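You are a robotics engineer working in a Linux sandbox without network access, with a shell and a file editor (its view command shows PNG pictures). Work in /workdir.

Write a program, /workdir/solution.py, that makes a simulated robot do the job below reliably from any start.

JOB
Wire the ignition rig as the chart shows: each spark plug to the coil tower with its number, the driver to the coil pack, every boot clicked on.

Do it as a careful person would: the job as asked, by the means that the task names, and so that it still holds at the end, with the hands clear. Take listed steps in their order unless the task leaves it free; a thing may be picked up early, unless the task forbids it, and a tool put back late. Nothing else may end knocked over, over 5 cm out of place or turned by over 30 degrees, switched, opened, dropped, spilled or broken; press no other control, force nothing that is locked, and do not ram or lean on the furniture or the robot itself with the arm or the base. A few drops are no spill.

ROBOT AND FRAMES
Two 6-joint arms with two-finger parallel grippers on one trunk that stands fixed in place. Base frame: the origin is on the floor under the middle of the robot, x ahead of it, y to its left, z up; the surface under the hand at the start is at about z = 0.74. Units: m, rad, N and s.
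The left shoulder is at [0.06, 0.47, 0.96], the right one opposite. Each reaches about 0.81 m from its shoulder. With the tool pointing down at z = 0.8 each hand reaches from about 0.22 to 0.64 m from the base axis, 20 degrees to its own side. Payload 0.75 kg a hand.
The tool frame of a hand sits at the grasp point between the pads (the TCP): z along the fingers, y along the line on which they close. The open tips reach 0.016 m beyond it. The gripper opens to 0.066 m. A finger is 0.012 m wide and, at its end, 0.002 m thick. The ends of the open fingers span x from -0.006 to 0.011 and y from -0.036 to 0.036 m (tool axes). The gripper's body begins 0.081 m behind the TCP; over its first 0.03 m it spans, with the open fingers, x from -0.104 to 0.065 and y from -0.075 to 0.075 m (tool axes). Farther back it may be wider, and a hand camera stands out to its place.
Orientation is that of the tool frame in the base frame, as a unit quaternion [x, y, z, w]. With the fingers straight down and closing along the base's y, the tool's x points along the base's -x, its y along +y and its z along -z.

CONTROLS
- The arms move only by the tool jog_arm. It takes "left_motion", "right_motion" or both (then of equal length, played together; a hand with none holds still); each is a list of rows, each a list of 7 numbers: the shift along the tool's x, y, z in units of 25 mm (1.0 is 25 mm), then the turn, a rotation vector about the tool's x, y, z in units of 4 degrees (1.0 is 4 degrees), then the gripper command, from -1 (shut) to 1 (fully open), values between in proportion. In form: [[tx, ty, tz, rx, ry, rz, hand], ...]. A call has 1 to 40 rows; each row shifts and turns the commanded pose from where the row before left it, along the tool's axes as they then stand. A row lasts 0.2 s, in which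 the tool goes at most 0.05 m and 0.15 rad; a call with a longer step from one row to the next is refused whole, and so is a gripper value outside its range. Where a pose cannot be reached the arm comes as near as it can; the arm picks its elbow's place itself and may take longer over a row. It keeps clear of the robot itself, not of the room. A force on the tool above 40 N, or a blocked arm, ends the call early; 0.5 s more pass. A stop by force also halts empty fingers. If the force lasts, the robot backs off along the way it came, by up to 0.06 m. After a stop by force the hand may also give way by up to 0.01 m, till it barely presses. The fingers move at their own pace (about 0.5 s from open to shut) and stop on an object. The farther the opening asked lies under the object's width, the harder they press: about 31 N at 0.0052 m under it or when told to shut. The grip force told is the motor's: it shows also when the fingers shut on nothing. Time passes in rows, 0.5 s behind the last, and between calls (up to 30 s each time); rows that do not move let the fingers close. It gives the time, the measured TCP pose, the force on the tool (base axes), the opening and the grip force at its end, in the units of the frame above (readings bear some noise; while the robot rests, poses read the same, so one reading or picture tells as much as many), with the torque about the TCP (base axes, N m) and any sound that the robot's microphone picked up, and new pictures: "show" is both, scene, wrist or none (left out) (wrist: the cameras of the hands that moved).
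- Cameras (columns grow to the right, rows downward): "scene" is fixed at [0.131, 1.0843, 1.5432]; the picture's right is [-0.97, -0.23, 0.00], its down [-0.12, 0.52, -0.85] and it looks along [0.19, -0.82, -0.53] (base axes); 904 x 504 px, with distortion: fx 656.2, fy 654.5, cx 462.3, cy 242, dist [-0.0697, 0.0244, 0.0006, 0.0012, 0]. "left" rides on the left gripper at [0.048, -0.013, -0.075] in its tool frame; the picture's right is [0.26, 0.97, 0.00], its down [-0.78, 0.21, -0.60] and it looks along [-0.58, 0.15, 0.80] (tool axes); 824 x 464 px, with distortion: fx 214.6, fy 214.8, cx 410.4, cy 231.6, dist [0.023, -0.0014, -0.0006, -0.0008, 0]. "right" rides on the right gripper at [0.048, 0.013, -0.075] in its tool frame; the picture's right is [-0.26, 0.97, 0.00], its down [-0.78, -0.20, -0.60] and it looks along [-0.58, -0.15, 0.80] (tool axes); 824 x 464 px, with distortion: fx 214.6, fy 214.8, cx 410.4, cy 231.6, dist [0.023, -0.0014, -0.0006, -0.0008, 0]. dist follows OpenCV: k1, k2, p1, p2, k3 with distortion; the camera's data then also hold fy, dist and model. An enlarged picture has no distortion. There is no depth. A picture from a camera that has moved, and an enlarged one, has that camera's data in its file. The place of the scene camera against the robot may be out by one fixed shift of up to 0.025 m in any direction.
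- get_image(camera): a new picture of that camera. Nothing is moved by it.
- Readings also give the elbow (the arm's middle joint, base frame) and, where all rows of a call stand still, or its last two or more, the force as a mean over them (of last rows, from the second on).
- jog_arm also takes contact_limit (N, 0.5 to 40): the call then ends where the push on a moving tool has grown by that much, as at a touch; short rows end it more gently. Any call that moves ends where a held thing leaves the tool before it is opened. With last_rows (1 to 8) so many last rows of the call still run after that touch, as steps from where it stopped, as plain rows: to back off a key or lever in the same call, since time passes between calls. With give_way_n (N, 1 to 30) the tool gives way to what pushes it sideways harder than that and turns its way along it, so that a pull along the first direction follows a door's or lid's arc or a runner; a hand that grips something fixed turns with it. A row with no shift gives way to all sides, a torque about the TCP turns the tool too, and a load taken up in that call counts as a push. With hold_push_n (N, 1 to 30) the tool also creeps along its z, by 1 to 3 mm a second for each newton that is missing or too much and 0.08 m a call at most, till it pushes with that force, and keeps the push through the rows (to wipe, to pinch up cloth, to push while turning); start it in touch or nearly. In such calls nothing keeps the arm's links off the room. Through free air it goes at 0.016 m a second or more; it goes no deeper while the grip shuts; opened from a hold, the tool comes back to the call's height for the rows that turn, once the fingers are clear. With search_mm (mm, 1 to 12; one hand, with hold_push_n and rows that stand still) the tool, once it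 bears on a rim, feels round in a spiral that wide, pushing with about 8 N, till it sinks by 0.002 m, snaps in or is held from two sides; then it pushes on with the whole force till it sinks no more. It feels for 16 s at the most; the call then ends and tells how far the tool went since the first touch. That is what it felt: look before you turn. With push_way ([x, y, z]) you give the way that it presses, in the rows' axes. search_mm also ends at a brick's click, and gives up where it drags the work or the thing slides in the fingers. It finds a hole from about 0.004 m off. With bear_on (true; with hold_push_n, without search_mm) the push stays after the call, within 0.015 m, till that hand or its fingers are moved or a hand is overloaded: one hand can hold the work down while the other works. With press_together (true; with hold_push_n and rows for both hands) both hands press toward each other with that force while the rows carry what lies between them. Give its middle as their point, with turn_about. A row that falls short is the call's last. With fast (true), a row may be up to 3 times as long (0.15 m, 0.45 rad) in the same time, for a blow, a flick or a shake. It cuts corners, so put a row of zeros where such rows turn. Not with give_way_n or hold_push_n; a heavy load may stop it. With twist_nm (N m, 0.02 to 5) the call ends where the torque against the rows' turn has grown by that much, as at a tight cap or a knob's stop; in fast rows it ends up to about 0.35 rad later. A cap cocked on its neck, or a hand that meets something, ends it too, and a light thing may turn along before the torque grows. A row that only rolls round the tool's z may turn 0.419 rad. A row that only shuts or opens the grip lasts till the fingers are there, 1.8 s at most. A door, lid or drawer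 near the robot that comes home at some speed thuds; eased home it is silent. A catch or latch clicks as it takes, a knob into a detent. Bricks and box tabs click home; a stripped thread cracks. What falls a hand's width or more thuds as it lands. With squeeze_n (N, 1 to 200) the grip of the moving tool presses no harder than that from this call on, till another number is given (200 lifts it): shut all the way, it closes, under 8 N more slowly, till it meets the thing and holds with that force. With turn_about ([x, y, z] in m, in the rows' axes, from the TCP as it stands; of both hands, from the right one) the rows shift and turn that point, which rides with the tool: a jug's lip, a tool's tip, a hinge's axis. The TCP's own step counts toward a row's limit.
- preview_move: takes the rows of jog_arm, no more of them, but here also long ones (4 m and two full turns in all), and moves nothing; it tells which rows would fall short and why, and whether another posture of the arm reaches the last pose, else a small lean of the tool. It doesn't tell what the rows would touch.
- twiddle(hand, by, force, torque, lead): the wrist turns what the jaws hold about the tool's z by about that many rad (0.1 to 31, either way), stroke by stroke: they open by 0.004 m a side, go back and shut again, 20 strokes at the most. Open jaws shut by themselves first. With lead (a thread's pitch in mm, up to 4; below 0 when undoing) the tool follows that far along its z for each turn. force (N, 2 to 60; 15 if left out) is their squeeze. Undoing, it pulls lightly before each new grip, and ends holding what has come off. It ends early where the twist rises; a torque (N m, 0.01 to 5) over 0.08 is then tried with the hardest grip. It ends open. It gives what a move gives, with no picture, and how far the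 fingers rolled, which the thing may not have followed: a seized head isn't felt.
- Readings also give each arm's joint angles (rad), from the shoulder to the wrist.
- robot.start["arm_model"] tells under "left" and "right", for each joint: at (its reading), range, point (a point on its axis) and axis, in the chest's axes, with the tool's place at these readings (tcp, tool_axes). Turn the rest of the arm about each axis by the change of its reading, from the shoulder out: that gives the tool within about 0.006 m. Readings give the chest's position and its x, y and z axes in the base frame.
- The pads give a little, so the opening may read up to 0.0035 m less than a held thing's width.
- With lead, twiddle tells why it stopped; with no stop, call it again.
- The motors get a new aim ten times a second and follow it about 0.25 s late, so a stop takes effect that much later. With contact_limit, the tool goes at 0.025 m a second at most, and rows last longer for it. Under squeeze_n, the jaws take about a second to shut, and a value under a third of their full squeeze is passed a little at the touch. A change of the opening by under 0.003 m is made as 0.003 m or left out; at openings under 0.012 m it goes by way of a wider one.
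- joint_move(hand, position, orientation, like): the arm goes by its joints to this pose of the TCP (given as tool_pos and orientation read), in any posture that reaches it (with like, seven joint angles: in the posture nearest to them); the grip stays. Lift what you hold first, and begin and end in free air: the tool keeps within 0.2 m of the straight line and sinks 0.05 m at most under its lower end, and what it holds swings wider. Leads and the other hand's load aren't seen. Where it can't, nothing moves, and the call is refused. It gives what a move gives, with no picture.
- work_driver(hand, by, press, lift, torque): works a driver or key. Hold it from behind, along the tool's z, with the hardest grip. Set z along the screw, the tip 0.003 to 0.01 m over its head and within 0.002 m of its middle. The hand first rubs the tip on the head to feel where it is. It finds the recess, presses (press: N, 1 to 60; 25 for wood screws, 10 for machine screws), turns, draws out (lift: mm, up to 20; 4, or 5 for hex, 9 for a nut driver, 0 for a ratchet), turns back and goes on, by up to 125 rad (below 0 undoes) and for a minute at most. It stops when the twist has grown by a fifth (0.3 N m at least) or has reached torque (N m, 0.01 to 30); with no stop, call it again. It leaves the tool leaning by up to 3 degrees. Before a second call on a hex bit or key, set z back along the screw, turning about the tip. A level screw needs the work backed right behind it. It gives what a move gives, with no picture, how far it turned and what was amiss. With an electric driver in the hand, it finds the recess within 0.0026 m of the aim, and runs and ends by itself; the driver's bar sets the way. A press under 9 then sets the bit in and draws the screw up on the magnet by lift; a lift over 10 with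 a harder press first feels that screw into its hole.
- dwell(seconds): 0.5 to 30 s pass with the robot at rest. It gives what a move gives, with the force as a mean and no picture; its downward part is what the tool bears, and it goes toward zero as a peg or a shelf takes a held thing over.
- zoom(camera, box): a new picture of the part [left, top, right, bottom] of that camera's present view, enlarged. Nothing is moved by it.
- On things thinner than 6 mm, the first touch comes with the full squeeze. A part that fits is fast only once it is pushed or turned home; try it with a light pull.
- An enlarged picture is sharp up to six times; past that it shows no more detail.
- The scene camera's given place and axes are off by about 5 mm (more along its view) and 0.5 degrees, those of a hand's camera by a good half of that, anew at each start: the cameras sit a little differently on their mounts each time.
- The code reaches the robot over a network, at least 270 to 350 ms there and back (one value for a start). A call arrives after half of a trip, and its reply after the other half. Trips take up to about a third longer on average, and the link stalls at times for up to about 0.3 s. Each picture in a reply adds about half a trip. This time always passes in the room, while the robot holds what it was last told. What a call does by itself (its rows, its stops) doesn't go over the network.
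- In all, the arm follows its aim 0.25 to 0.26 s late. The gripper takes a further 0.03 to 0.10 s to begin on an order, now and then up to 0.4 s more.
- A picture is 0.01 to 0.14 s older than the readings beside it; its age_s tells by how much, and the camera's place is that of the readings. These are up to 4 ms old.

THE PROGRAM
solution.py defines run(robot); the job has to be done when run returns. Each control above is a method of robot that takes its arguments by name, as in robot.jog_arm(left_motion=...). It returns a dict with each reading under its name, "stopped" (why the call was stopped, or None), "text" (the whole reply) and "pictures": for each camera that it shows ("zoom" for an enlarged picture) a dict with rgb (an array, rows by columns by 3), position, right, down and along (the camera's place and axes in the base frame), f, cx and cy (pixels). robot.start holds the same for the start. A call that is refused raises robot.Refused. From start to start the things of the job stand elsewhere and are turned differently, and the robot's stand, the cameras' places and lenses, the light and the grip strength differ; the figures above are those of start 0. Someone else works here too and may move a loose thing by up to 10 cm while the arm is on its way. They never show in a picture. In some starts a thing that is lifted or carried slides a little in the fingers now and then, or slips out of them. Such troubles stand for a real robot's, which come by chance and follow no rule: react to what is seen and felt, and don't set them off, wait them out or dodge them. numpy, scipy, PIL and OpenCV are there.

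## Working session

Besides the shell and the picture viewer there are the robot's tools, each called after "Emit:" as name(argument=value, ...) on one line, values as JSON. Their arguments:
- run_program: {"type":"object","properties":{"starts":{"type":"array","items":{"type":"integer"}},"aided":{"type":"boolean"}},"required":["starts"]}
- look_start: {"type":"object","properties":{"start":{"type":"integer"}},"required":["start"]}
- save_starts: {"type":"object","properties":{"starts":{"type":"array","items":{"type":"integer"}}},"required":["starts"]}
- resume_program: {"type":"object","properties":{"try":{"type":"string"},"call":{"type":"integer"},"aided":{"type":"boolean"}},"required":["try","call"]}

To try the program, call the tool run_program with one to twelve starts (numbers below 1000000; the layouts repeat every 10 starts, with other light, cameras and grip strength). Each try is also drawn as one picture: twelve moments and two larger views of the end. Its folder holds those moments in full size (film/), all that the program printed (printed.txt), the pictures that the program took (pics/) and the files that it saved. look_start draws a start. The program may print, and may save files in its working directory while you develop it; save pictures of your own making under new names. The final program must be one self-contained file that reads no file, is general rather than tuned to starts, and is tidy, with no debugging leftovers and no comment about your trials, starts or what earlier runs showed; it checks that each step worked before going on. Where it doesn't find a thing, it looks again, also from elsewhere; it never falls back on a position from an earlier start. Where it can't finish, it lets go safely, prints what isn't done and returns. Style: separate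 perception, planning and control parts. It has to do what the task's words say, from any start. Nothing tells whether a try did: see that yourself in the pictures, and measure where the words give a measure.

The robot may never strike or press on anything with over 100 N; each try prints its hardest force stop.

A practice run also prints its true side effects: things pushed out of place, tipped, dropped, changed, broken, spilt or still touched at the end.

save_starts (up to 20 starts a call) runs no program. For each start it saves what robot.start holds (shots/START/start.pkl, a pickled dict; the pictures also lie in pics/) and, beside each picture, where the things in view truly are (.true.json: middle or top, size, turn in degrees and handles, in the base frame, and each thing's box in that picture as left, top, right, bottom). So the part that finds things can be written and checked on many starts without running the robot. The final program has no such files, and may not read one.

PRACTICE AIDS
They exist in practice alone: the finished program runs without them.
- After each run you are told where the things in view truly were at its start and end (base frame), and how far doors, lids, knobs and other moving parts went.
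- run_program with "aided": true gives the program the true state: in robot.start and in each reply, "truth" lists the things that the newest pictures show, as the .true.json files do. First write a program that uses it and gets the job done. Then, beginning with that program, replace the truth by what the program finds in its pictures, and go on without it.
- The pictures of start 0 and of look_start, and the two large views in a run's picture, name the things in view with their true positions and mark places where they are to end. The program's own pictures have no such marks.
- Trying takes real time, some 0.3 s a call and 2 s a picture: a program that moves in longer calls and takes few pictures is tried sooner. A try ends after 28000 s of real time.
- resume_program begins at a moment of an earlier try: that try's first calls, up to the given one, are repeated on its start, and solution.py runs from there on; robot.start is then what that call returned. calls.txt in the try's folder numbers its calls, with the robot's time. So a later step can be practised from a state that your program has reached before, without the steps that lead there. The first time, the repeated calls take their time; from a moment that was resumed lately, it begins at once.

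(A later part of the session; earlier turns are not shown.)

```bash
cd /workdir && cat src/z_job.py
```

```text
# ======================================================================================
# Control: the job
# ======================================================================================


class Job:
    """Wires the rig lead by lead, going by what it sees after each step."""

    MOST_SETBACKS = 25

    def __init__(self, robot):
        self.link = Link(robot)
        self.calibration = Calibration(robot.start)
        self.arms = {hand: Arm(self.link, hand, self.calibration) for hand in HANDS}
        self.left, self.right = self.arms.values()
        self.cameras = Cameras(self.link, self.calibration, self.arms)
        self.pairs, self.clicked, self.checked = [], set(), False
        self.bench, self.bystanders, self.last_held = None, [], {}
        self.troubled, self.failed_grips = [], []
        self.setbacks = self.tugs = self.tidied = 0

    def work(self):
        for arm in self.arms.values():
            arm.relax()
        find_rig(self.link, self.calibration, self.arms, self.cameras)
        for arm in self.arms.values():
            calibrate(arm, self.cameras)
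        self.pairs = [*read_numbers(self.arms, self.cameras).items(), (COIL_IN, DRIVER)]
        upset = False
        while not self.checked:
            try:
                if upset:
                    self.recover()
                upset = False
                self.next_step()
            except StepFailed as failure:
                upset, self.setbacks = True, self.setbacks + 1
                if self.setbacks > self.MOST_SETBACKS:
                    raise
                print(f"Trying again: {failure}.")

    def next_step(self):
        open_pairs = [pair for pair in self.pairs if not self.clicked.intersection(pair)]
        halves = [(post, other) for pair in self.pairs for post, other in (pair, pair[::-1])
                  if other in self.clicked and post not in self.clicked]
        if halves:
            self.finish_lead(*halves[0])
        elif any(plug in PLUGS for plug, _ in open_pairs):
            self.begin_plug_lead([pair for pair in open_pairs if pair[0] in PLUGS])
        elif open_pairs:
            self.begin_driver_lead()
        else:
            self.checked = self.look_round() and self.check_posts(range(len(TIPS)))

    def arm_for(self, post):
        return self.left if post in PLUGS else self.right

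    def arm_near(self, boot):
        return self.left if side_of(boot) > 0 else self.right

    def other(self, arm):
        return self.right if arm is self.left else self.left

    def look_round(self):
        """Survey the bench with both hands; whether the posts are as they were thought to be."""
        for arm in self.arms.values():
            rise(arm)
        self.bench = survey([self.left, self.right], self.cameras, (0.0, -0.07, 0.07)[self.setbacks % 3])
        unseen = [post for post in self.clicked if self.bench.on_post(post) is None]
        moved = [boot.post for boot in self.bench.boots
                 if boot.post is not None and (boot.post not in self.clicked or boot.mouth[0] < SEAT_DEPTH - 0.0018)]
        return self.check_posts(sorted(unseen + moved))

    def check_posts(self, posts):
        """Look at posts from close by, and press on any boot that is not home; whether all was as thought."""
        unchanged = True
        for arm, group in itertools.groupby(posts, self.arm_for):
            withdraw(self.other(arm))
            for post in group:
                station = Frame(leaning(24, 0, -10 * arm.side), TIPS[post] + (-0.02, 0.01 * arm.side, TRAVEL_HEIGHT))
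                arm.opening = FULL_OPENING
                arm.move(arm.nearest(station), rest=1)
                boot = see_post(arm, self.cameras, post)
                if is_home(boot) if post in self.clicked else boot is None:
                    continue
                unchanged = False
                self.clicked.discard(post)
                if boot is not None and grasp(arm, self.cameras, boot, SEATING_GRIPS, self.clicked, []):
                    require_good_hold(arm, self.cameras)
                    self.click_on(arm, post)
            withdraw(arm)
        return unchanged

    def click_on(self, arm, post):
        seat(arm, self.cameras, post, self.clicked)
        self.clicked.add(post)
        withdraw(arm)

    def partner(self, arm):
        """The other arm if it holds something."""
        return self.other(arm) if self.other(arm).held else None

    def take(self, arm, boot, anchor=None):
        """Get a boot into the hand ready for seating, first shifting it if it lies badly."""
        within = 0.022
        for _ in range(3):
            for _ in range(2):
                seen = grasp(arm, self.cameras, boot, SEATING_GRIPS, self.clicked, self.failed_grips, within)
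                if seen is None:
                    break
                if feel_and_see_held(arm, self.cameras) and fit_to_seat(arm.held):
                    self.failed_grips = []
                    return
                let_go(arm)
                boot, within = seen, 0.035
            boot, within = self.shift(boot, arm, anchor, within), 0.035
        raise StepFailed(f"a {boot.kind.name} boot could not be taken")

    def shift(self, boot, taker, anchor, within):
        """Lay a boot where the taker gets a good hold of it, with whichever hand can; gives its place."""
        for arm in (taker,) if self.partner(taker) else (taker, self.other(taker)):
            if arm is not taker:
                withdraw(taker)
            seen = grasp(arm, self.cameras, boot, SHIFTING_GRIPS, self.clicked, self.failed_grips, within)
            if seen is None:
                continue
            if arm.width < 0.003:
                let_go(arm)
            else:
                places = places_to_lay(seen, handier_place(seen, taker.side, anchor is not None), self.bench, anchor)
                handy = (place for place in places
                         if choose_grip(taker.solve, place, SEATING_GRIPS[:5], self.clicked)[1] < 1.2)
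                seen = lay_down(arm, itertools.chain(handy, places), self.clicked, self.partner(arm))
                self.failed_grips = []
            if arm is not taker:
                withdraw(arm)
            return seen
        raise StepFailed(f"a {boot.kind.name} boot lies out of reach")

    def begin_plug_lead(self, pairs):
        """Take both ends of a blue lead, carry them to a pair of posts and seat the plug's."""
        if not (self.left.held or self.right.held):
            if not self.look_round() or self.clear_driver_lead():
                return
            boots = next_boots(self.bench.free(PLUG_LEAD))
            if not boots:
                raise StepFailed("no free blue boot was found")
            boot = min(boots, key=lambda b: sum(norm(b.middle - place) < 0.06 for place in self.troubled))
            self.bystanders, self.tugs = [other for other in boots if other is not boot], 0
            if len(pairs) > 1 and self.make_room(next_pair(pairs, self.bystanders)):
                return
            self.troubled.append(boot.middle)
            self.take(self.arm_near(boot), boot)
        for arm in self.arms.values():
            if not arm.held:
                self.take_other_end(self.other(arm))
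        self.troubled, self.tidied = [], 0
        plug, tower = next_pair(pairs, self.bystanders)
        self.carry(plug, tower)
        self.click_on(self.left, plug)

    def make_room(self, pair):
        """Draw out a boot that the loop on this pair would cover; whether there was one."""
        boots = hemmed_in(self.bystanders, pair)
        if not boots or self.tidied > 2:
            return False
        boot, self.tidied = boots[self.setbacks % len(boots)], self.tidied + 1
        self.shift(boot, self.arm_near(boot), None, 0.022)
        return True

    def take_other_end(self, holder):
        """Pull at the held end of a lead, see which boot follows, and take that one."""
        arm, side, before = self.other(holder), holder.side, None
        far_side = lambda bench: [boot for boot in bench.free(PLUG_LEAD)
                                  if norm(boot.middle - holder.carried.middle) > 0.25]
        while self.tugs < 7:
            if self.tugs == 2 or side * holder.carried.axis[1] < 0.3:
                hoist(holder)
                self.tugs, before = max(self.tugs, 2), None
            before = far_side(survey([arm], self.cameras)) if before is None else before
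            self.tugs += 1
            pull = tug(holder)
            bench = survey([arm], self.cameras)
            after = far_side(bench)
            mate = follower(before, after, holder.carried, pull, stretched=self.tugs > 1)
            if mate is not None:
                self.bystanders = [other for other in self.bystanders if side_of(other) == side]
                self.bystanders += [other for other in after if other is not mate and side_of(other) != side]
                self.bench = bench
                return self.take(arm, mate)
            before = after
        self.put_away(holder)
        raise StepFailed("the other end of a lead was not made out")

    def carry(self, plug, tower):
        """Lift both ends and bring them round before their posts, the right one waiting aside."""
        low = [arm for arm in self.arms.values() if arm.tool.p[2] < TRAVEL_HEIGHT - 0.01]
        if low:
            move_together({arm: way_up(arm, 0.012 * unit(self.other(arm).tool.p - arm.tool.p)) for arm in low}, 0.012)
        middle = (POST_Y[plug] + POST_Y[tower]) / 2
        ends = {self.left: POST_Y[plug] + 0.02, self.right: min(POST_Y[tower], POST_Y[plug] - 0.28)}
        move_together({arm: [carrying_frame(arm.solve, arm.held, (-0.07, middle + 0.25 * arm.side, 0.10), 50 * arm.side)]
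                       for arm in ends}, 0.02)
        move_together({arm: [carrying_frame(arm.solve, arm.held, (-0.045, ends[arm], 0.07), 0)] for arm in ends}, 0.02)

    def finish_lead(self, post, other):
        """Seat the second end of a lead, picking it up first if it is not in the hand."""
        arm = self.arm_for(post)
        if not arm.held:
            if not self.look_round():
                return
            known = self.bystanders if kind_for(post) is PLUG_LEAD else []
            boots = self.bench.free(kind_for(post))
            boot = newcomer(known, boots, self.last_held.get(arm, TIPS[post]), TIPS[other])
            if boot is None or displacements(known, [boot]).min(initial=1.0) < 0.012:
                raise StepFailed("the loose end of a lead was not found")
            withdraw(self.other(arm))
            self.take(arm, boot, TIPS[other])
        self.click_on(arm, post)

    def clear_driver_lead(self):
        """Draw the yellow lead aside if it lies on the rig or all where the blue loops will come."""
        boots = sorted(self.bench.free(DRIVER_LEAD), key=lambda boot: boot.middle[1])
        on_rig = any(boot.middle[2] > -0.015 and boot.middle[0] > -0.04 for boot in boots)
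        if self.tidied > 2 or not (on_rig or len(boots) > 1 and boots[0].middle[1] > -0.195):
            return False
        self.tidied += 1
        self.draw_driver_lead(boots[0], max(boots[0].middle[1] + 0.28, 0.09))
        return True

    def draw_driver_lead(self, boot, way):
        """Draw the yellow lead to the right by one of its boots."""
        if not grasp(self.right, self.cameras, boot, SHIFTING_GRIPS, self.clicked, []):
            raise StepFailed("the yellow lead could not be drawn out")
        wish = np.array([np.clip(boot.middle[0], -0.16, -0.07), max(boot.middle[1] - way, -0.53)])
        lay_down(self.right, places_to_lay(boot, wish, self.bench), self.clicked)

    def begin_driver_lead(self):
        """Draw the yellow lead out from under the blue ones and seat its left end."""
        if not self.look_round():
            return
        boots = sorted(self.bench.free(DRIVER_LEAD), key=lambda boot: boot.middle[1])
        if not boots:
            raise StepFailed("the yellow lead was not found")
        withdraw(self.left)
        if boots[0].middle[1] > -0.47 and boots[0].axis[1] < 0 and (len(boots) < 2 or boots[-1].middle[1] > -0.16):
            return self.draw_driver_lead(boots[0], 0.35)
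        self.take(self.right, boots[-1])
        self.click_on(self.right, COIL_IN if len(boots) > 1 or boots[0].axis[1] > 0 else DRIVER)

    def put_away(self, arm):
        """Lay the held boot down on its hand's side of the bench."""
        boot, partner = arm.carried, self.partner(arm)
        anchor = next((TIPS[other] for pair in self.pairs for post, other in (pair, pair[::-1])
                       if other in self.clicked and post not in self.clicked), None)
        wish = np.array([np.clip(boot.middle[0], -0.2, -0.1), arm.side * max(arm.side * boot.middle[1], 0.26)])
        outward = Boot(boot.kind, boot.mouth, boot.axis if abs(boot.axis[1]) > 0.7 else arm.side * Y)
        places = places_to_lay(outward, wish, self.bench, anchor)
        self.last_held[arm] = lay_down(arm, places, self.clicked, partner).middle

    def recover(self):
        """After a setback: keep what is held well, lay down what is held badly, and get clear."""
        for arm in self.arms.values():
            arm.relax()
            if arm.held:
                self.last_held[arm] = arm.carried.middle
                well = feel_and_see_held(arm, self.cameras) and fit_to_seat(arm.held)
                if arm.width < 0.003 or arm.carried.post is not None or (not well and arm.tool.p[2] < -0.025):
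                    let_go(arm)
                elif not well or (arm.held.kind is DRIVER_LEAD and not self.clicked & {COIL_IN, DRIVER}):
                    self.put_away(arm)
            if not arm.held:
                withdraw(arm)

    def stand_back(self):
        """Leave nothing in the hands, and the hands clear of the work."""
        for arm in self.arms.values():
            for step in (self.put_away, let_go, withdraw) if arm.held else (withdraw,):
                with contextlib.suppress(StepFailed):
                    step(arm)

    def undone(self):
        names = {COIL_IN: "the coil pack's input", DRIVER: "the driver"}
        names.update({post: f"spark plug {count + 1} from the left" for count, post in enumerate(PLUGS)})
        names.update({post: f"coil tower {count + 1} from the left" for count, post in enumerate(TOWERS)})
        return [names[post] for post in sorted(names) if post not in self.clicked] or ["the final check"]


def run(robot):
    job = Job(robot)
    try:
        job.work()
        print("The rig is wired: all ten boots clicked on and were seen to sit home.")
    except StepFailed as failure:
        print(f"Stopped because {failure}. Not done: {', '.join(job.undone())}.")
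    if job.calibration.sightings:
        job.stand_back()
```

```bash
cd /workdir && cat src/o_handling.py src/n_looking.py
```

```text
# ======================================================================================
# Control: taking, laying down and seating a boot
# ======================================================================================

TRAVEL_HEIGHT = 0.075


def way_up(arm, aside=(0.0, 0.0, 0.0)):
    """Tool frames that draw the hand up and away from the rig, to where it passes over everything."""
    tool = arm.tool
    back = tool.moved(0.03 * unit(np.cross(np.cross(tool.R[:, 1], Z), tool.R[:, 1])))
    above = Frame(back.R, (min(back.p[0], back.p[0] / 2 - 0.015), back.p[1], max(back.p[2], TRAVEL_HEIGHT)))
    return [arm.nearest(back), arm.nearest(above.moved(aside))]


def rise(arm):
    if arm.tool.p[2] < TRAVEL_HEIGHT - 0.01:
        arm.move(*way_up(arm), step=0.012)
    arm.trim = np.zeros(6)


def withdraw(arm):
    """Bring an empty hand to its resting place."""
    rise(arm)
    arm.move(resting(arm.side), step=0.04)


def look_at_boot(arm, cameras, boot, margin, within):
    """The boot as the hand's camera now shows it, with the picture."""
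    colours = Colours(cameras.look(arm.hand, boot.middle - 0.008 * boot.axis, margin))
    found = [fit_boot(colours, boot, 0.004)]
    if found[0].match < 0.75:
        found += find_boots(colours, boot.kind, boot.middle[2])
    found = [other for other in found if other.match > 0.45
             and norm(other.middle - boot.middle) < within and other.axis @ boot.axis > 0.5]
    if not found:
        raise StepFailed(f"a {boot.kind.name} boot is no longer where it was")
    return max(found, key=lambda other: other.match - 10 * norm(other.middle - boot.middle)), colours


def feel_and_see_held(arm, cameras):
    """Measure how the boot lies in the fingers; whether it is there, held by its barrel alone."""
    kind, best = arm.held.kind, None
    if not -0.0045 < arm.width - 2 * kind.boot_radius < 0.0015:
        return False
    view = cameras.look(arm.hand, arm.carried.frame()([(0, 0, 0), (-BOOT_LENGTH, 0, 0)]), 0.02)
    view.frame = cameras.calibration.mount(arm.hand)
    colours, frame = Colours(view), arm.held.frame(-Z)
    for slide, tip in sorted(itertools.product((0, 0.007, -0.007, 0.014), (0, 0.2, -0.2, 0.4, -0.4)),
                             key=lambda start: abs(start[0]) + abs(start[1]) / 30):
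        axis = frame.R @ rot(Y * tip) @ X
        found = fit_boot(colours, Boot(kind, arm.held.middle + (BARREL_MIDDLE + slide) * axis, axis), 0.004)
        best = found if best is None or found.match > best.match else best
        if best.match > 0.68:
            break
    if best.match < 0.35 or abs(best.middle[1]) > 0.005:
        return False
    arm.held = best
    return True


def require_good_hold(arm, cameras):
    if not (feel_and_see_held(arm, cameras) and fit_to_seat(arm.held)):
        raise StepFailed(f"the boot slipped in the {arm.hand} hand")


def grasp(arm, cameras, boot, grips, filled, failed, within=0.022):
    """Close the hand on a boot with the best of these grips; gives it as last seen, None if none will do."""
    grip, _ = choose_grip(arm.solve, boot, grips, filled, failed=failed)
    if grip is None:
        return None
    wires = np.zeros((0, 3))
    if boot.post is None:
        rise(arm)
        arm.opening = 0.05
        high = grip.frame(boot, 0.03)
        arm.move(arm.nearest(high.moved(Z * max(TRAVEL_HEIGHT - high.p[2], 0.05))), rest=1)
        boot, colours = look_at_boot(arm, cameras, boot, 0.045 + within, within)
        wires = lead_points(colours, boot)
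        wires = wires[norm(wires - boot.middle) < 0.07]
        grip, _ = choose_grip(arm.solve, boot, grips, filled, wires, failed)
        if grip is None:
            return None
        if norm(arm.tool.to(grip.frame(boot))[3:]) > 0.25:
            arm.move(arm.nearest(Frame(grip.frame(boot).R, arm.tool.p)))
    failed.append(grip)
    arm.opening = grip.opening(boot.kind)
    arm.move(grip.frame(boot, 0.03), step=0.015)
    arm.move(grip.frame(boot, 0.019), step=0.004, rest=1)
    boot, _ = look_at_boot(arm, cameras, boot, 0.032, 0.008)
    for back in (0.013, 0.006, 0.0):
        arm.move(grip.frame(boot, back), step=0.003)
    arm.settle(grip.frame(boot), 0.002, tries=1)
    arm.set_opening(0.0)
    arm.held = boot.seen_from(replace(grip, aside=0.0, turn=180 * round(grip.turn / 180)).frame(boot))
    return boot


def let_go(arm):
    arm.relax()
    arm.set_opening(min(max(arm.width, 0.012) + 0.010, FULL_OPENING))
    arm.held = None


def lay_down(arm, places, filled, partner=None):
    """Lay the held boot on the first of these places that the arm reaches, and give that place.

    partner is the arm that holds the lead's other end; it gives way as far as needed.
    """
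    hold = arm.carried.frame().inv() @ arm.tool
    for place in places:
        down = (place.frame() @ hold).moved(0.0015 * Z)
        over = down.moved(0.025 * Z)
        if arm.solve(down) is None or arm.solve(over) is None:
            continue
        if partner is not None:
            line = place.mouth - partner.carried.mouth
            short = norm(line) - place.kind.span + 0.02
            if short > 0:
                partner.move(partner.nearest(partner.tool.moved(short * unit(line * (1, 1, 0)))), step=0.015)
        tool = arm.tool
        if tool.p[2] < -0.02 and not crosses_loops(tool.p, down.p, filled):
            clear = tool.moved((0, 0, 0.008)).moved((min(-0.03 - tool.p[0], 0), 0, 0.004))
            arm.move(arm.nearest(tool.moved(0.006 * Z)), arm.nearest(clear), over, step=0.01)
        else:
            rise(arm)
            arm.move(arm.nearest(Frame(over.R, (*over.p[:2], arm.tool.p[2]))), over, step=0.02)
        arm.move(down, step=0.006)
        let_go(arm)
        rise(arm)
        return place
    raise StepFailed("there is no place to lay a boot down")


def tug(arm):
    """Draw the held end of a lead a little way outward, or else upward; gives how far."""
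    boot, pull = arm.carried, 0.035
    goal = boot.mouth + pull * (unit(boot.axis * (1, 1, 0) + arm.side * Y) if abs(boot.mouth[1]) < 0.52 else Z)
    goal[0], goal[2] = np.clip(goal[0], BENCH_FRONT + 0.06, -0.035), max(goal[2] + 0.008, BENCH_Z + 0.025)
    arm.move(arm.nearest(arm.tool.moved(0.006 * Z)), arm.nearest(arm.tool.moved(goal - boot.mouth)), step=0.008)
    return pull


def hoist(arm):
    """Lift the held end of a lead high before the rig, which draws the other end to mid-bench."""
    rise(arm)
    y = arm.side * np.clip(arm.side * arm.carried.mouth[1] - 0.06, 0.2, 0.4)
    for x, z, yaw in ((-0.08, 0.12, 65), (-0.035, 0.24, 50)):
        arm.move(arm.nearest(carrying_frame(arm.solve, arm.held, (x, y, z), yaw * arm.side)), step=0.015)


def pushing_step(slopes, wanted, free):
    """The turn of the free joints that best gives a wanted shift and turn, the shift before all."""
    weights, step = np.array([100, 100, 100, 0.5, 1, 1]), np.zeros(6)
    rows = slopes[:, free] * weights[:, None]
    step[free] = np.linalg.solve(rows.T @ rows + 0.01 * np.eye(len(free)), rows.T @ (wanted * weights))
    return step


def push_home(arm, post, frame_at):
    """Push the held boot along its post, a little harder each time it sticks; whether it clicked.

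    The elbow's friction counts toward the robot's force limit, so the other joints take over
    when the reading gets high. Those with little friction tell how hard the push is.
    """
    elbow, smooth, free = 2, [0, 3, 4], [0, 1, 2, 3, 4, 5]
    clicks, idle, gained, since_click = arm.link.clicks, arm.aim - arm.q, 0.001, 0
    for _ in range(60):
        mouth, reading = arm.carried.mouth, norm(arm.force)
        slopes = arm.slopes_at(mouth)
        give = slopes[0] / arm.STIFFNESS
        push = give[smooth] @ (arm.aim - arm.q - idle)[smooth] / (give[smooth] @ give[smooth])
        if (push > (26 if mouth[0] > 0.005 else 7) or since_click > 2
                or mouth[0] > SEAT_DEPTH + (0.0008 if since_click else 0.008)):
            break
        if reading > 30 and elbow in free:
            free.remove(elbow)
        off_line = np.r_[(TIPS[post] - mouth)[1:], arm.tool.to(frame_at(mouth[0]))[3:]]
        step = pushing_step(slopes, np.r_[0.0005 + 0.7 * gained, 0.45 * off_line], free) + 1.2 * give
        if elbow not in free:
            step[elbow] = give[elbow] * np.clip(25 - reading, -8, 1.2)
        if send({arm: [arm.aim + step]}):
            break
        since_click += arm.link.clicks > clicks
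        gained = 0.0 if since_click else np.clip(arm.carried.mouth[0] - mouth[0], 0, 0.0015)
    arm.relax()
    return arm.link.clicks > clicks


def line_up(arm, cameras, post, filled):
    """Bring the held boot's mouth over the tip of a post; gives the tool's frame by depth."""
    roll = seating_roll(arm.solve, arm.held, post, filled)
    frame_at = lambda depth, up=0.0: holding_frame(arm.held, TIPS[post] + (depth, 0, up), 0, roll)
    if arm.carried.post == post:
        return frame_at
    if norm(arm.carried.mouth - TIPS[post]) > 0.045:
        rise(arm)
        arm.move(frame_at(-0.035, 0.06), step=0.02)
        require_good_hold(arm, cameras)
    arm.move(frame_at(-0.035), step=0.012)
    for depth in (-0.027, -0.020):
        arm.move(frame_at(depth), step=0.004, rest=1)
    cameras.sight_rig(arm.hand, around_post(post))
    require_good_hold(arm, cameras)
    for depth in (-0.014, -0.009, -0.005, -0.002, 0.001, 0.004):
        arm.move(frame_at(depth), step=0.003)
    return frame_at


def see_post(arm, cameras, post):
    """The boot on a post, from close by; None if there is none."""
    cameras.sight_rig(arm.hand, around_post(post))
    colours = Colours(cameras.look(arm.hand, TIPS[post] - 0.012 * X, 0.034))
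    found = [fit_boot(colours, Boot(kind_for(post), TIPS[post] + depth * X, X), 0.004)
             for depth in (SEAT_DEPTH, 0.009, 0.004)]
    boot = max(found, key=lambda boot: boot.match)
    return boot if boot.match > 0.45 and boot.post == post else None


def is_home(boot):
    return boot is not None and boot.mouth[0] > SEAT_DEPTH - 0.0008 and norm(boot.axis[1:]) < 0.1


def seat(arm, cameras, post, filled):
    """Click the held boot onto a post, let go of it, and see that it sits."""
    failed = []
    for _ in range(5):
        frame_at = line_up(arm, cameras, post, filled)
        clicked = push_home(arm, post, frame_at)
        if not clicked and feel_and_see_held(arm, cameras):
            if arm.carried.post != post or arm.carried.mouth[0] < 0.008:
                arm.move(arm.tool.moved(-0.025 * X), step=0.005)
                continue
            clicked = push_home(arm, post, line_up(arm, cameras, post, filled))
        let_go(arm)
        arm.move(arm.tool @ Frame(p=-0.04 * Z), step=0.01, rest=1)
        boot = see_post(arm, cameras, post)
        if boot is None:
            raise StepFailed("a boot did not stay on its post")
        if is_home(boot) and (clicked or failed):
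            return
        if grasp(arm, cameras, boot, SEATING_GRIPS, set(filled) - {post}, failed) is None:
            break
        require_good_hold(arm, cameras)
    raise StepFailed("a boot did not click on")


# ======================================================================================
# Control: looking round
# ======================================================================================

START_BENCH_Z = 0.74


def find_rig(link, calibration, arms, cameras):
    """Find the rig roughly, with the scene camera or else with a hand's."""
    for x, y, z in ((0.34, 0.58, 0.92), (0.36, 0.25, 1.12), (0.30, 0.45, 1.05), (0.42, 0.15, 1.05)):
        calibration.begin(Frame())
        move_together({arm: [Frame(DOWN, (0.36, 0.35 * arm.side, 1.02)), Frame(DOWN, (x, y * arm.side, z))]
                       for arm in arms.values()})
        for name in ("scene", "left"):
            rough = rough_rig_frame(View(link.call("get_image", camera=name)["pictures"][name]), START_BENCH_Z)
            if rough is not None:
                calibration.begin(rough)
                if cameras.sight_rig(name, TIPS, 0.06) is not None:
                    return
    raise StepFailed("the rig was not found")


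def sight_from(arm, cameras, station, points):
    """Sight the rig from a station; how far the hand proves to be out, or None if that failed."""
    try:
        arm.move(arm.nearest(station), rest=1)
    except StepFailed:
        return None
    view = cameras.sight_rig(arm.hand, points)
    error, arm.trim = norm(arm.trim[:3]), np.zeros(6)
    return None if view is None else error


def calibrate(arm, cameras):
    """Sight the rig from several sides till the hand is where it is reckoned to be."""
    side, middle = arm.side, 0.01 + 0.12 * arm.side
    stations = [((-0.07, 0.0, 0.22), (0, 0, 0)), ((-0.06, -0.06, 0.12), (30, 0, -20)),
                ((-0.06, 0.12, 0.12), (20, -35, 0)), ((-0.03, 0.06, 0.14), (0, 70, 0)),
                ((-0.05, 0.10, 0.09), (28, 0, 0))]
    arm.move(resting(side, 0.22))
    for turn, ((x, y, z), (pitch, yaw, roll)) in enumerate(stations * 3):
        place = np.array([x, middle + y * side, z]) + turn // len(stations) * np.array([-0.01, 0.03 * side, 0.02])
        span = (place[2] + 0.04) * Y
        error = sight_from(arm, cameras, Frame(leaning(pitch, yaw * side, roll * side), place),
                           place[1] * Y + [span, -span, (0.05, 0, 0.04), (0.03, 0, BENCH_Z)])
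        if error is not None and error < 0.002 and arm.calibration.sightings_by(arm.hand) >= len(stations):
            return arm.move(resting(side))
    raise StepFailed(f"the {arm.hand} hand's camera did not make out the rig")


def read_numbers(arms, cameras):
    """Which tower belongs to which plug."""
    for height, aside in ((0.07, 0.02), (0.10, 0.05), (0.06, -0.02), (0.08, 0.0)):
        if cameras.labels.tower_of_plug():
            break
        if len(cameras.labels.missing()) < 2:
            cameras.labels = Labels()
        for arm, posts in ((arms["left"], PLUGS), (arms["right"], TOWERS)):
            for post in posts:
                if post in cameras.labels.missing():
                    place = TIPS[post] + (-0.03, aside * arm.side, height)
                    sight_from(arm, cameras, Frame(leaning(25, 0, -10 * arm.side), place), around_post(post))
            arm.move(resting(arm.side))
    if not cameras.labels.tower_of_plug():
        raise StepFailed("the numbers on the rig were not read")
    return cameras.labels.tower_of_plug()


def survey(arms, cameras, shift=0.0):
    """All boots that these arms see from above, each on its side of the bench."""
    to_rig, boots, clutter = cameras.calibration.rig.inv(), [], []
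    for arm in arms:
        arm.opening, arm.trim = FULL_OPENING, np.zeros(6)
    for pitch, x, strip in ((-3, 0.315, (0.16, 0.47)), (10, 0.385, (0.33, 0.64))):
        move_together({arm: [to_rig @ Frame(leaning(pitch, -15 * arm.side), (x, (0.27 + shift) * arm.side, 1.15))]
                       for arm in arms}, 0.04, rest=1)
        for arm in arms:
            corners = [(x, y * arm.side, START_BENCH_Z) for x in strip for y in (-0.05, 0.58)]
            colours = Colours(cameras.look(arm.hand, to_rig(corners)))
            boots += [placed_from_afar(boot, colours.view.frame.p)
                      for kind in (PLUG_LEAD, DRIVER_LEAD) for boot in find_boots(colours, kind)]
            clutter.append(lead_points(colours))
    return Bench(distinct(boots), np.vstack(clutter))
```

```bash
cd /workdir && cat src/g_planning.py
```

```text
# ======================================================================================
# Planning
# ======================================================================================
# reach is a function that gives an arm's joint angles for a tool frame and opening, or None.

FULL_OPENING, HOLDING_WIDTH, FINGER_TIP = 0.066, 0.02, 0.0153
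DOWN = np.diag([-1.0, 1.0, -1.0])
FINGER = np.array([(-0.073, -0.022, 0.022, 0.028),  # tool z, least x, most x, thickness
                   (-0.045, -0.028, 0.029, 0.027),
                   (0.0, -0.010, 0.014, 0.010),
                   (FINGER_TIP, -0.0035, 0.007, 0.002)])
HAND_BOXES = [((-0.02, -0.075, -0.097), (0.02, 0.075, -0.073)),    # rail
              ((0.02, -0.026, -0.092), (0.066, 0.026, -0.068)),    # camera
              ((-0.118, -0.026, -0.14), (-0.03, 0.026, -0.095))]   # bracket
TRUNK_BOXES = np.array([[(-0.3, -0.1, 0.0), (0.179, 0.6, 0.837)],   # in the base frame, mirrored in y
                        [(-0.3, 0.385, 0.0), (0.175, 0.555, 0.878)],
                        [(-0.3, 0.418, 0.0), (0.138, 0.522, 1.0)]])


def leaning(pitch, yaw=0.0, roll=0.0):
    """The tool's axes when it points ahead by pitch and to the left by roll (degrees)."""
    return Rotation.from_euler("ZXY", [yaw, roll, -pitch], degrees=True).as_matrix() @ DOWN


def resting(side, height=0.15):
    return Frame(DOWN, (-0.16, 0.36 * side, height))


def around_post(post):
    """Points of the rig that a picture must hold to show where a post is."""
    return TIPS[post] + [(0, -0.07, 0), (0, 0.07, 0), (0.05, 0, 0.04), (0.03, 0, BENCH_Z)]


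def finger_section(z):
    return [np.interp(z, FINGER[:, 0], column) for column in FINGER[:, 1:].T]


@functools.cache
def hand_points(opening):
    """Points all over the hand, in the tool's frame."""
    points = []
    for z in np.linspace(FINGER[0, 0], FINGER_TIP, 16):
        low, high, thick = finger_section(z)
        points += [(x, side * (opening / 2 + out), z)
                   for x in np.linspace(low, high, 6) for out in (0, thick / 2, thick) for side in (1, -1)]
    for low, high in HAND_BOXES:
        points += itertools.product(*[np.linspace(a, b, int((b - a) / 0.014) + 2) for a, b in zip(low, high)])
    return np.array(points)


def box_clearance(points, boxes):
    return norm(np.maximum(boxes[:, 0] - points[:, None], points[:, None] - boxes[:, 1]).clip(0)).min()


def trunk_clearance(points):
    """The least distance of any point (base frame) from the room that the robot keeps round its trunk."""
    return box_clearance(np.c_[points[:, 0], np.abs(points[:, 1]), points[:, 2]], TRUNK_BOXES)


def rig_clearance(points, filled):
    """The least distance of any point from the rig and the boots on the filled posts."""
    x, off_axis = points[:, :1], norm(points[:, None, 1:] - TIPS[:, 1:])
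    fat, full = 0.003 * (np.arange(len(TIPS)) >= COIL_IN), np.isin(np.arange(len(TIPS)), list(filled))
    rods = [(np.where(full, -0.05, 0.0), np.where(full, 0.009, 0.005) + fat), (STEM_LENGTH, 0.010 + fat)]
    return min(box_clearance(points, RIG_BOXES),
               *(np.hypot((start - x).clip(0), (off_axis - radius).clip(0)).min() for start, radius in rods))


def strain(q):
    """How poorly a posture lends itself to fine work."""
    if q is None:
        return np.inf
    return 3 * max(1.5 - q[2], 0) ** 2 + 10 * max(0.7 - q[4], 0) ** 2 + 20 * max(abs(q[5]) - 2.7, 0) ** 2


@dataclass(frozen=True)
class Grip:
    """A way of taking a boot; angles in degrees."""
    pitch: float
    roll: float
    turn: float = 0.0
    behind_mouth: float = BARREL_MIDDLE
    aside: float = 0.0

    def opening(self, kind):
        slant = np.radians(self.turn)
        across = kind.boot_radius if self.behind_mouth < BOOT_LENGTH else kind.wire_radius + 0.002
        return round(2 * across / abs(np.cos(slant)) + 0.012 * abs(np.tan(slant)) + 0.007, 4)

    def bite(self, kind):
        """How far the fingers get past the boot's axis without going below its underside."""
        roll = np.radians(self.roll)
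        room = kind.boot_radius - 0.0005 - (self.opening(kind) / 2 + 0.001) * abs(np.sin(roll))
        return min(room / np.cos(roll), 0.008)

    def frame(self, boot, back=0.0):
        """The tool's frame in this grip, or drawn back from it on the way in."""
        axes, bite = leaning(self.pitch), self.bite(boot.kind) if boot.post is None else 0.008
        lowest = min((axes @ (x, 0, FINGER_TIP))[2] for x in FINGER[-1, 1:3])
        depth = (lowest + bite) / axes[2, 2]
        slant = Rotation.from_euler("ZX", [self.turn, self.roll], degrees=True).as_matrix()
        return (boot.frame() @ Frame(slant, -self.behind_mouth * X) @ Frame(axes, (0, self.aside, back))
                @ Frame(p=-depth * Z))

    def pinch(self, boot, wires):
        """From 0 to 1: how far another wire would get under or between the fingers."""
        x, y, z = self.frame(boot).inv()(wires).T
        low, high, _ = finger_section(z)
        inside = np.min([x - low + 0.002, high + 0.002 - x, FINGER_TIP + 0.0035 - z,
                         self.opening(boot.kind) / 2 + 0.002 - np.abs(y)], axis=0)
        return float(np.clip(inside.max(initial=0) / 0.003, 0, 1))


SEATING_GRIPS = [Grip(pitch, roll) for pitch in (30, 24, 35) for roll in (0, 8, -8, 15, -15, 22, -22, 32, -32)]
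SHIFTING_GRIPS = [Grip(pitch, roll, way + slant, behind)
                  for pitch in (0, 18, -18, 35, -35) for roll in (0, 12, -12, 24, -24) for way in (0, 180)
                  for slant, behind in ((0, BARREL_MIDDLE), (25, 0.022), (-25, 0.022), (0, 0.028),
                                        (0, 0.056), (45, 0.062), (-45, 0.062))]


def choose_grip(reach, boot, grips, filled, wires=np.zeros((0, 3)), failed=()):
    """The best of these grips with its cost; the grip is None if none will do."""
    best, least = None, np.inf
    for grip in grips:
        bite = grip.bite(boot.kind) if boot.post is None else 0.008
        cost = ((0.008 - bite) / 0.005) ** 2 + abs(grip.pitch - grips[0].pitch) / 40 + abs(grip.roll) / 100
        cost += abs(np.sin(np.radians(grip.turn))) + 30 * abs(grip.behind_mouth - BARREL_MIDDLE)
        cost += 0.8 * sum((grip.roll, grip.turn) == (other.roll, other.turn) for other in failed)
        if bite < 0.003 or cost >= least:
            continue
        frames = [grip.frame(boot, back) for back in (0.0, 0.03)]
        cost += 0.6 * max(strain(reach(frame, grip.opening(boot.kind) + 0.004)) for frame in frames)
        if cost >= least:
            continue
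        hand = hand_points(grip.opening(boot.kind))
        for along, aside in itertools.product((0, -0.004, 0.006), (0, 0.002, -0.002)) if len(wires) else [(0, 0)]:
            fine = replace(grip, behind_mouth=grip.behind_mouth + along, aside=aside)
            total = cost + 40 * abs(along) + 100 * abs(aside) + 3 * fine.pinch(boot, wires)
            if total < least:
                room = min(rig_clearance(fine.frame(boot, back)(hand), filled) for back in (0.0, 0.015, 0.03))
                total += 2 * max(1 - room / 0.010, 0) ** 2
                if room > 0.002 and total < least:
                    best, least = fine, total
    return best, least


def fit_to_seat(held):
    """Whether a boot (in the tool's axes) lies so in the fingers that it can be pushed on."""
    behind_mouth = held.mouth[0] / min(held.axis[0], -1e-3)
    depth = held.mouth[2] - behind_mouth * held.axis[2]
    return (15 < np.degrees(np.arcsin(held.axis[2])) < 43 and abs(held.axis[1]) < 0.25
            and 0.0075 < behind_mouth < 0.031 and depth < 0.0175)


def holding_frame(held, mouth, yaw=0.0, roll=0.0, dip=0.0):
    """The tool frame that holds a boot's mouth at this place, level unless it dips."""
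    turn = Rotation.from_euler("ZXY", [yaw, roll, dip], degrees=True).as_matrix()
    return Frame(turn, mouth) @ held.frame(-Z).inv()


def carrying_frame(reach, held, mouth, yaw):
    """The easiest tool frame that holds a boot's mouth at this place, about level."""
    ways = [(holding_frame(held, mouth, yaw, roll, dip), (roll / 40) ** 2 + (dip / 30) ** 2)
            for roll in range(-40, 41, 10) for dip in (0, 10, 20)]
    return min(ways, key=lambda way: strain(reach(way[0])) + way[1])[0]


def seating_roll(reach, held, post, filled):
    """The roll about a post at which the arm pushes a boot on best."""
    def cost(roll):
        frames = [holding_frame(held, TIPS[post] + x * X, 0, roll) for x in (-0.03, SEAT_DEPTH + 0.005)]
        room = rig_clearance(frames[1](hand_points(0.034)), set(filled) - {post})
        return max(strain(reach(frame)) for frame in frames) + (roll / 60) ** 2 + 5 * max(1 - room / 0.005, 0)
    return min(range(-40, 41, 5), key=cost)


def distance_to_segment(points, start, end):
    share = np.clip((points - start) @ (end - start) / max(norm(end - start) ** 2, 1e-9), 0, 1)
    return norm(points - start - np.multiply.outer(share, end - start))


def places_to_lay(boot, wish, bench, anchor=None):
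    """Places on the bench for a boot, the clearest near the wish first, within its wire's length."""
    level, places = BENCH_Z + boot.kind.boot_radius, []
    pivot = boot.middle - 0.25 * boot.axis if anchor is None else anchor - 0.12 * X
    others = np.array([b.middle for b in bench.free() if norm(b.middle - boot.middle) > 0.02]).reshape(-1, 3)
    for shift in itertools.product(np.arange(-0.12, 0.121, 0.015), repeat=2):
        middle = np.r_[wish[:2] + shift, level]
        if not (BENCH_FRONT + 0.04 < middle[0] < -0.045 and abs(middle[1]) < 0.54):
            continue
        if anchor is not None and norm(middle - anchor) > boot.kind.wire_length - 0.03:
            continue
        axis = unit((middle - pivot) * (1, 1, 0))
        room = bench.clutter.query(middle + np.outer((-0.015, 0, 0.015), axis))[0].min()
        swept = distance_to_segment(others, middle - 0.25 * axis, middle).min(initial=1.0)
        cost = norm(shift) / 0.06 + 4 * max(1 - room / 0.035, 0) + 2 * max(1 - swept / 0.04, 0)
        places.append((cost, Boot(boot.kind, middle + BARREL_MIDDLE * axis, axis)))
    return [place for _, place in sorted(places, key=lambda pair: pair[0])]


def handier_place(boot, side, anchored):
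    """Where the hand of this side would take a boot more easily; a loose lead gets centred."""
    x, y, z = boot.middle + 0.05 * boot.axis
    out = max(side * (y - RIG_MIDDLE), 0.12 if anchored else 0.28)
    return np.array([np.clip(x, BENCH_FRONT + 0.08, -0.08), RIG_MIDDLE + side * out, z])


def side_of(boot):
    """1 for a boot that is the left hand's to take, -1 for the right hand's."""
    return 1 if boot.middle[1] + 0.15 * boot.axis[1] > RIG_MIDDLE else -1


def room_beside_loop(boot, pair):
    """How far the hand that takes a boot stays outside the loop of a lead on these posts."""
    x, y, _ = boot.middle
    half = np.ptp(POST_Y[list(pair)]) / 2
    depth = np.sqrt(2 * (PLUG_LEAD.wire_length / np.pi) ** 2 - half ** 2) + 0.04
    half *= np.sqrt(max(1 - (min(x + 0.03, 0) / depth) ** 2, 0))
    needed = np.interp(x, (-0.17, -0.10, -0.03), (0.05, 0.11, 0.13))
    return side_of(boot) * (y - POST_Y[list(pair)].mean()) - half - needed


def crosses_loops(start, end, filled):
    """Whether a way along the bench leads through the loops of the seated blue leads."""
    seated = [POST_Y[post] for post in filled if post < COIL_IN]
    return bool(seated) and min(start[1], end[1]) < max(seated) + 0.03 and max(start[1], end[1]) > min(seated) - 0.03


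def next_boots(boots):
    """The boots to begin a lead with: first those that lie across others or where loops will come."""
    surplus = sum(map(side_of, boots))
    order = sorted(boots, key=lambda boot: room_beside_loop(boot, (PLUGS[2], TOWERS[2]))
                   - 0.3 * max(abs(boot.axis[0]) - 0.2, 0))
    if surplus:  # an end is hidden: the outermost boot opposite draws it out
        outermost = max(boots, key=lambda boot: np.sign(surplus) * boot.middle[1])
        order.sort(key=lambda boot: boot is not outermost)
    return order


def next_pair(pairs, boots):
    """The pair of posts whose loop hinders the boots that are left the least."""
    def hindrance(pair):
        covered = sum(min(max(0.02 - room_beside_loop(boot, pair), 0), 0.12) for boot in boots)
        return covered + 0.02 * np.ptp(POST_Y[list(pair)]) + 0.2 * POST_Y[pair[0]]
    return min(pairs, key=hindrance)


def hemmed_in(boots, pair):
    """The ends of leads that lie so far off centre that the loop on this pair would cover them."""
    return [boot for boot in boots
            if room_beside_loop(boot, pair) < -0.02 and abs(boot.middle[1] - RIG_MIDDLE) < 0.23]


def displacements(before, after):
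    """Pairwise distances between two lists of boots, a turn counting as some way too."""
    return np.array([[np.hypot(norm(a.middle - b.middle), 0.03 * norm(a.axis - b.axis)) for a in after]
                     for b in before]).reshape(len(before), len(after))


def follower(before, after, pulled, pull, stretched):
    """The boot that followed when its lead's other end was pulled; None if that is unclear."""
    ways, moved = displacements(before, after), np.full(len(after), 0.7 * pull)
    rows, columns = linear_sum_assignment(np.minimum(ways, 0.08))
    moved[columns] = np.where(ways[rows, columns] < 0.08, ways[rows, columns], 0.7 * pull)
    slack = np.array([pulled.kind.span - norm(boot.mouth - pulled.mouth) for boot in after])
    cost = ((moved - pull) / (0.3 * pull)) ** 2 + np.minimum(slack / 0.015, 2.5) ** 2
    order = np.argsort(cost)
    if not len(order) or moved[order[0]] < 0.3 * pull or not -0.03 < slack[order[0]] < (0.25 if stretched else 0.035):
        return None
    rivals = [index for index in order[1:] if moved[index] > 0.3 * pull]
    return None if rivals and cost[rivals[0]] < cost[order[0]] + 3 else after[order[0]]


def newcomer(known, boots, last_seen, anchor):
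    """Of these boots, the one that is none of the known ones and hangs on the anchor."""
    def cost(boot):
        ways = np.minimum(displacements(known, [other for other in boots if other is not boot]), 0.15)
        return ways[linear_sum_assignment(ways)].sum() + 0.3 * norm(boot.middle - last_seen)
    return min((boot for boot in boots if norm(boot.mouth - anchor) < boot.kind.span), key=cost, default=None)
```

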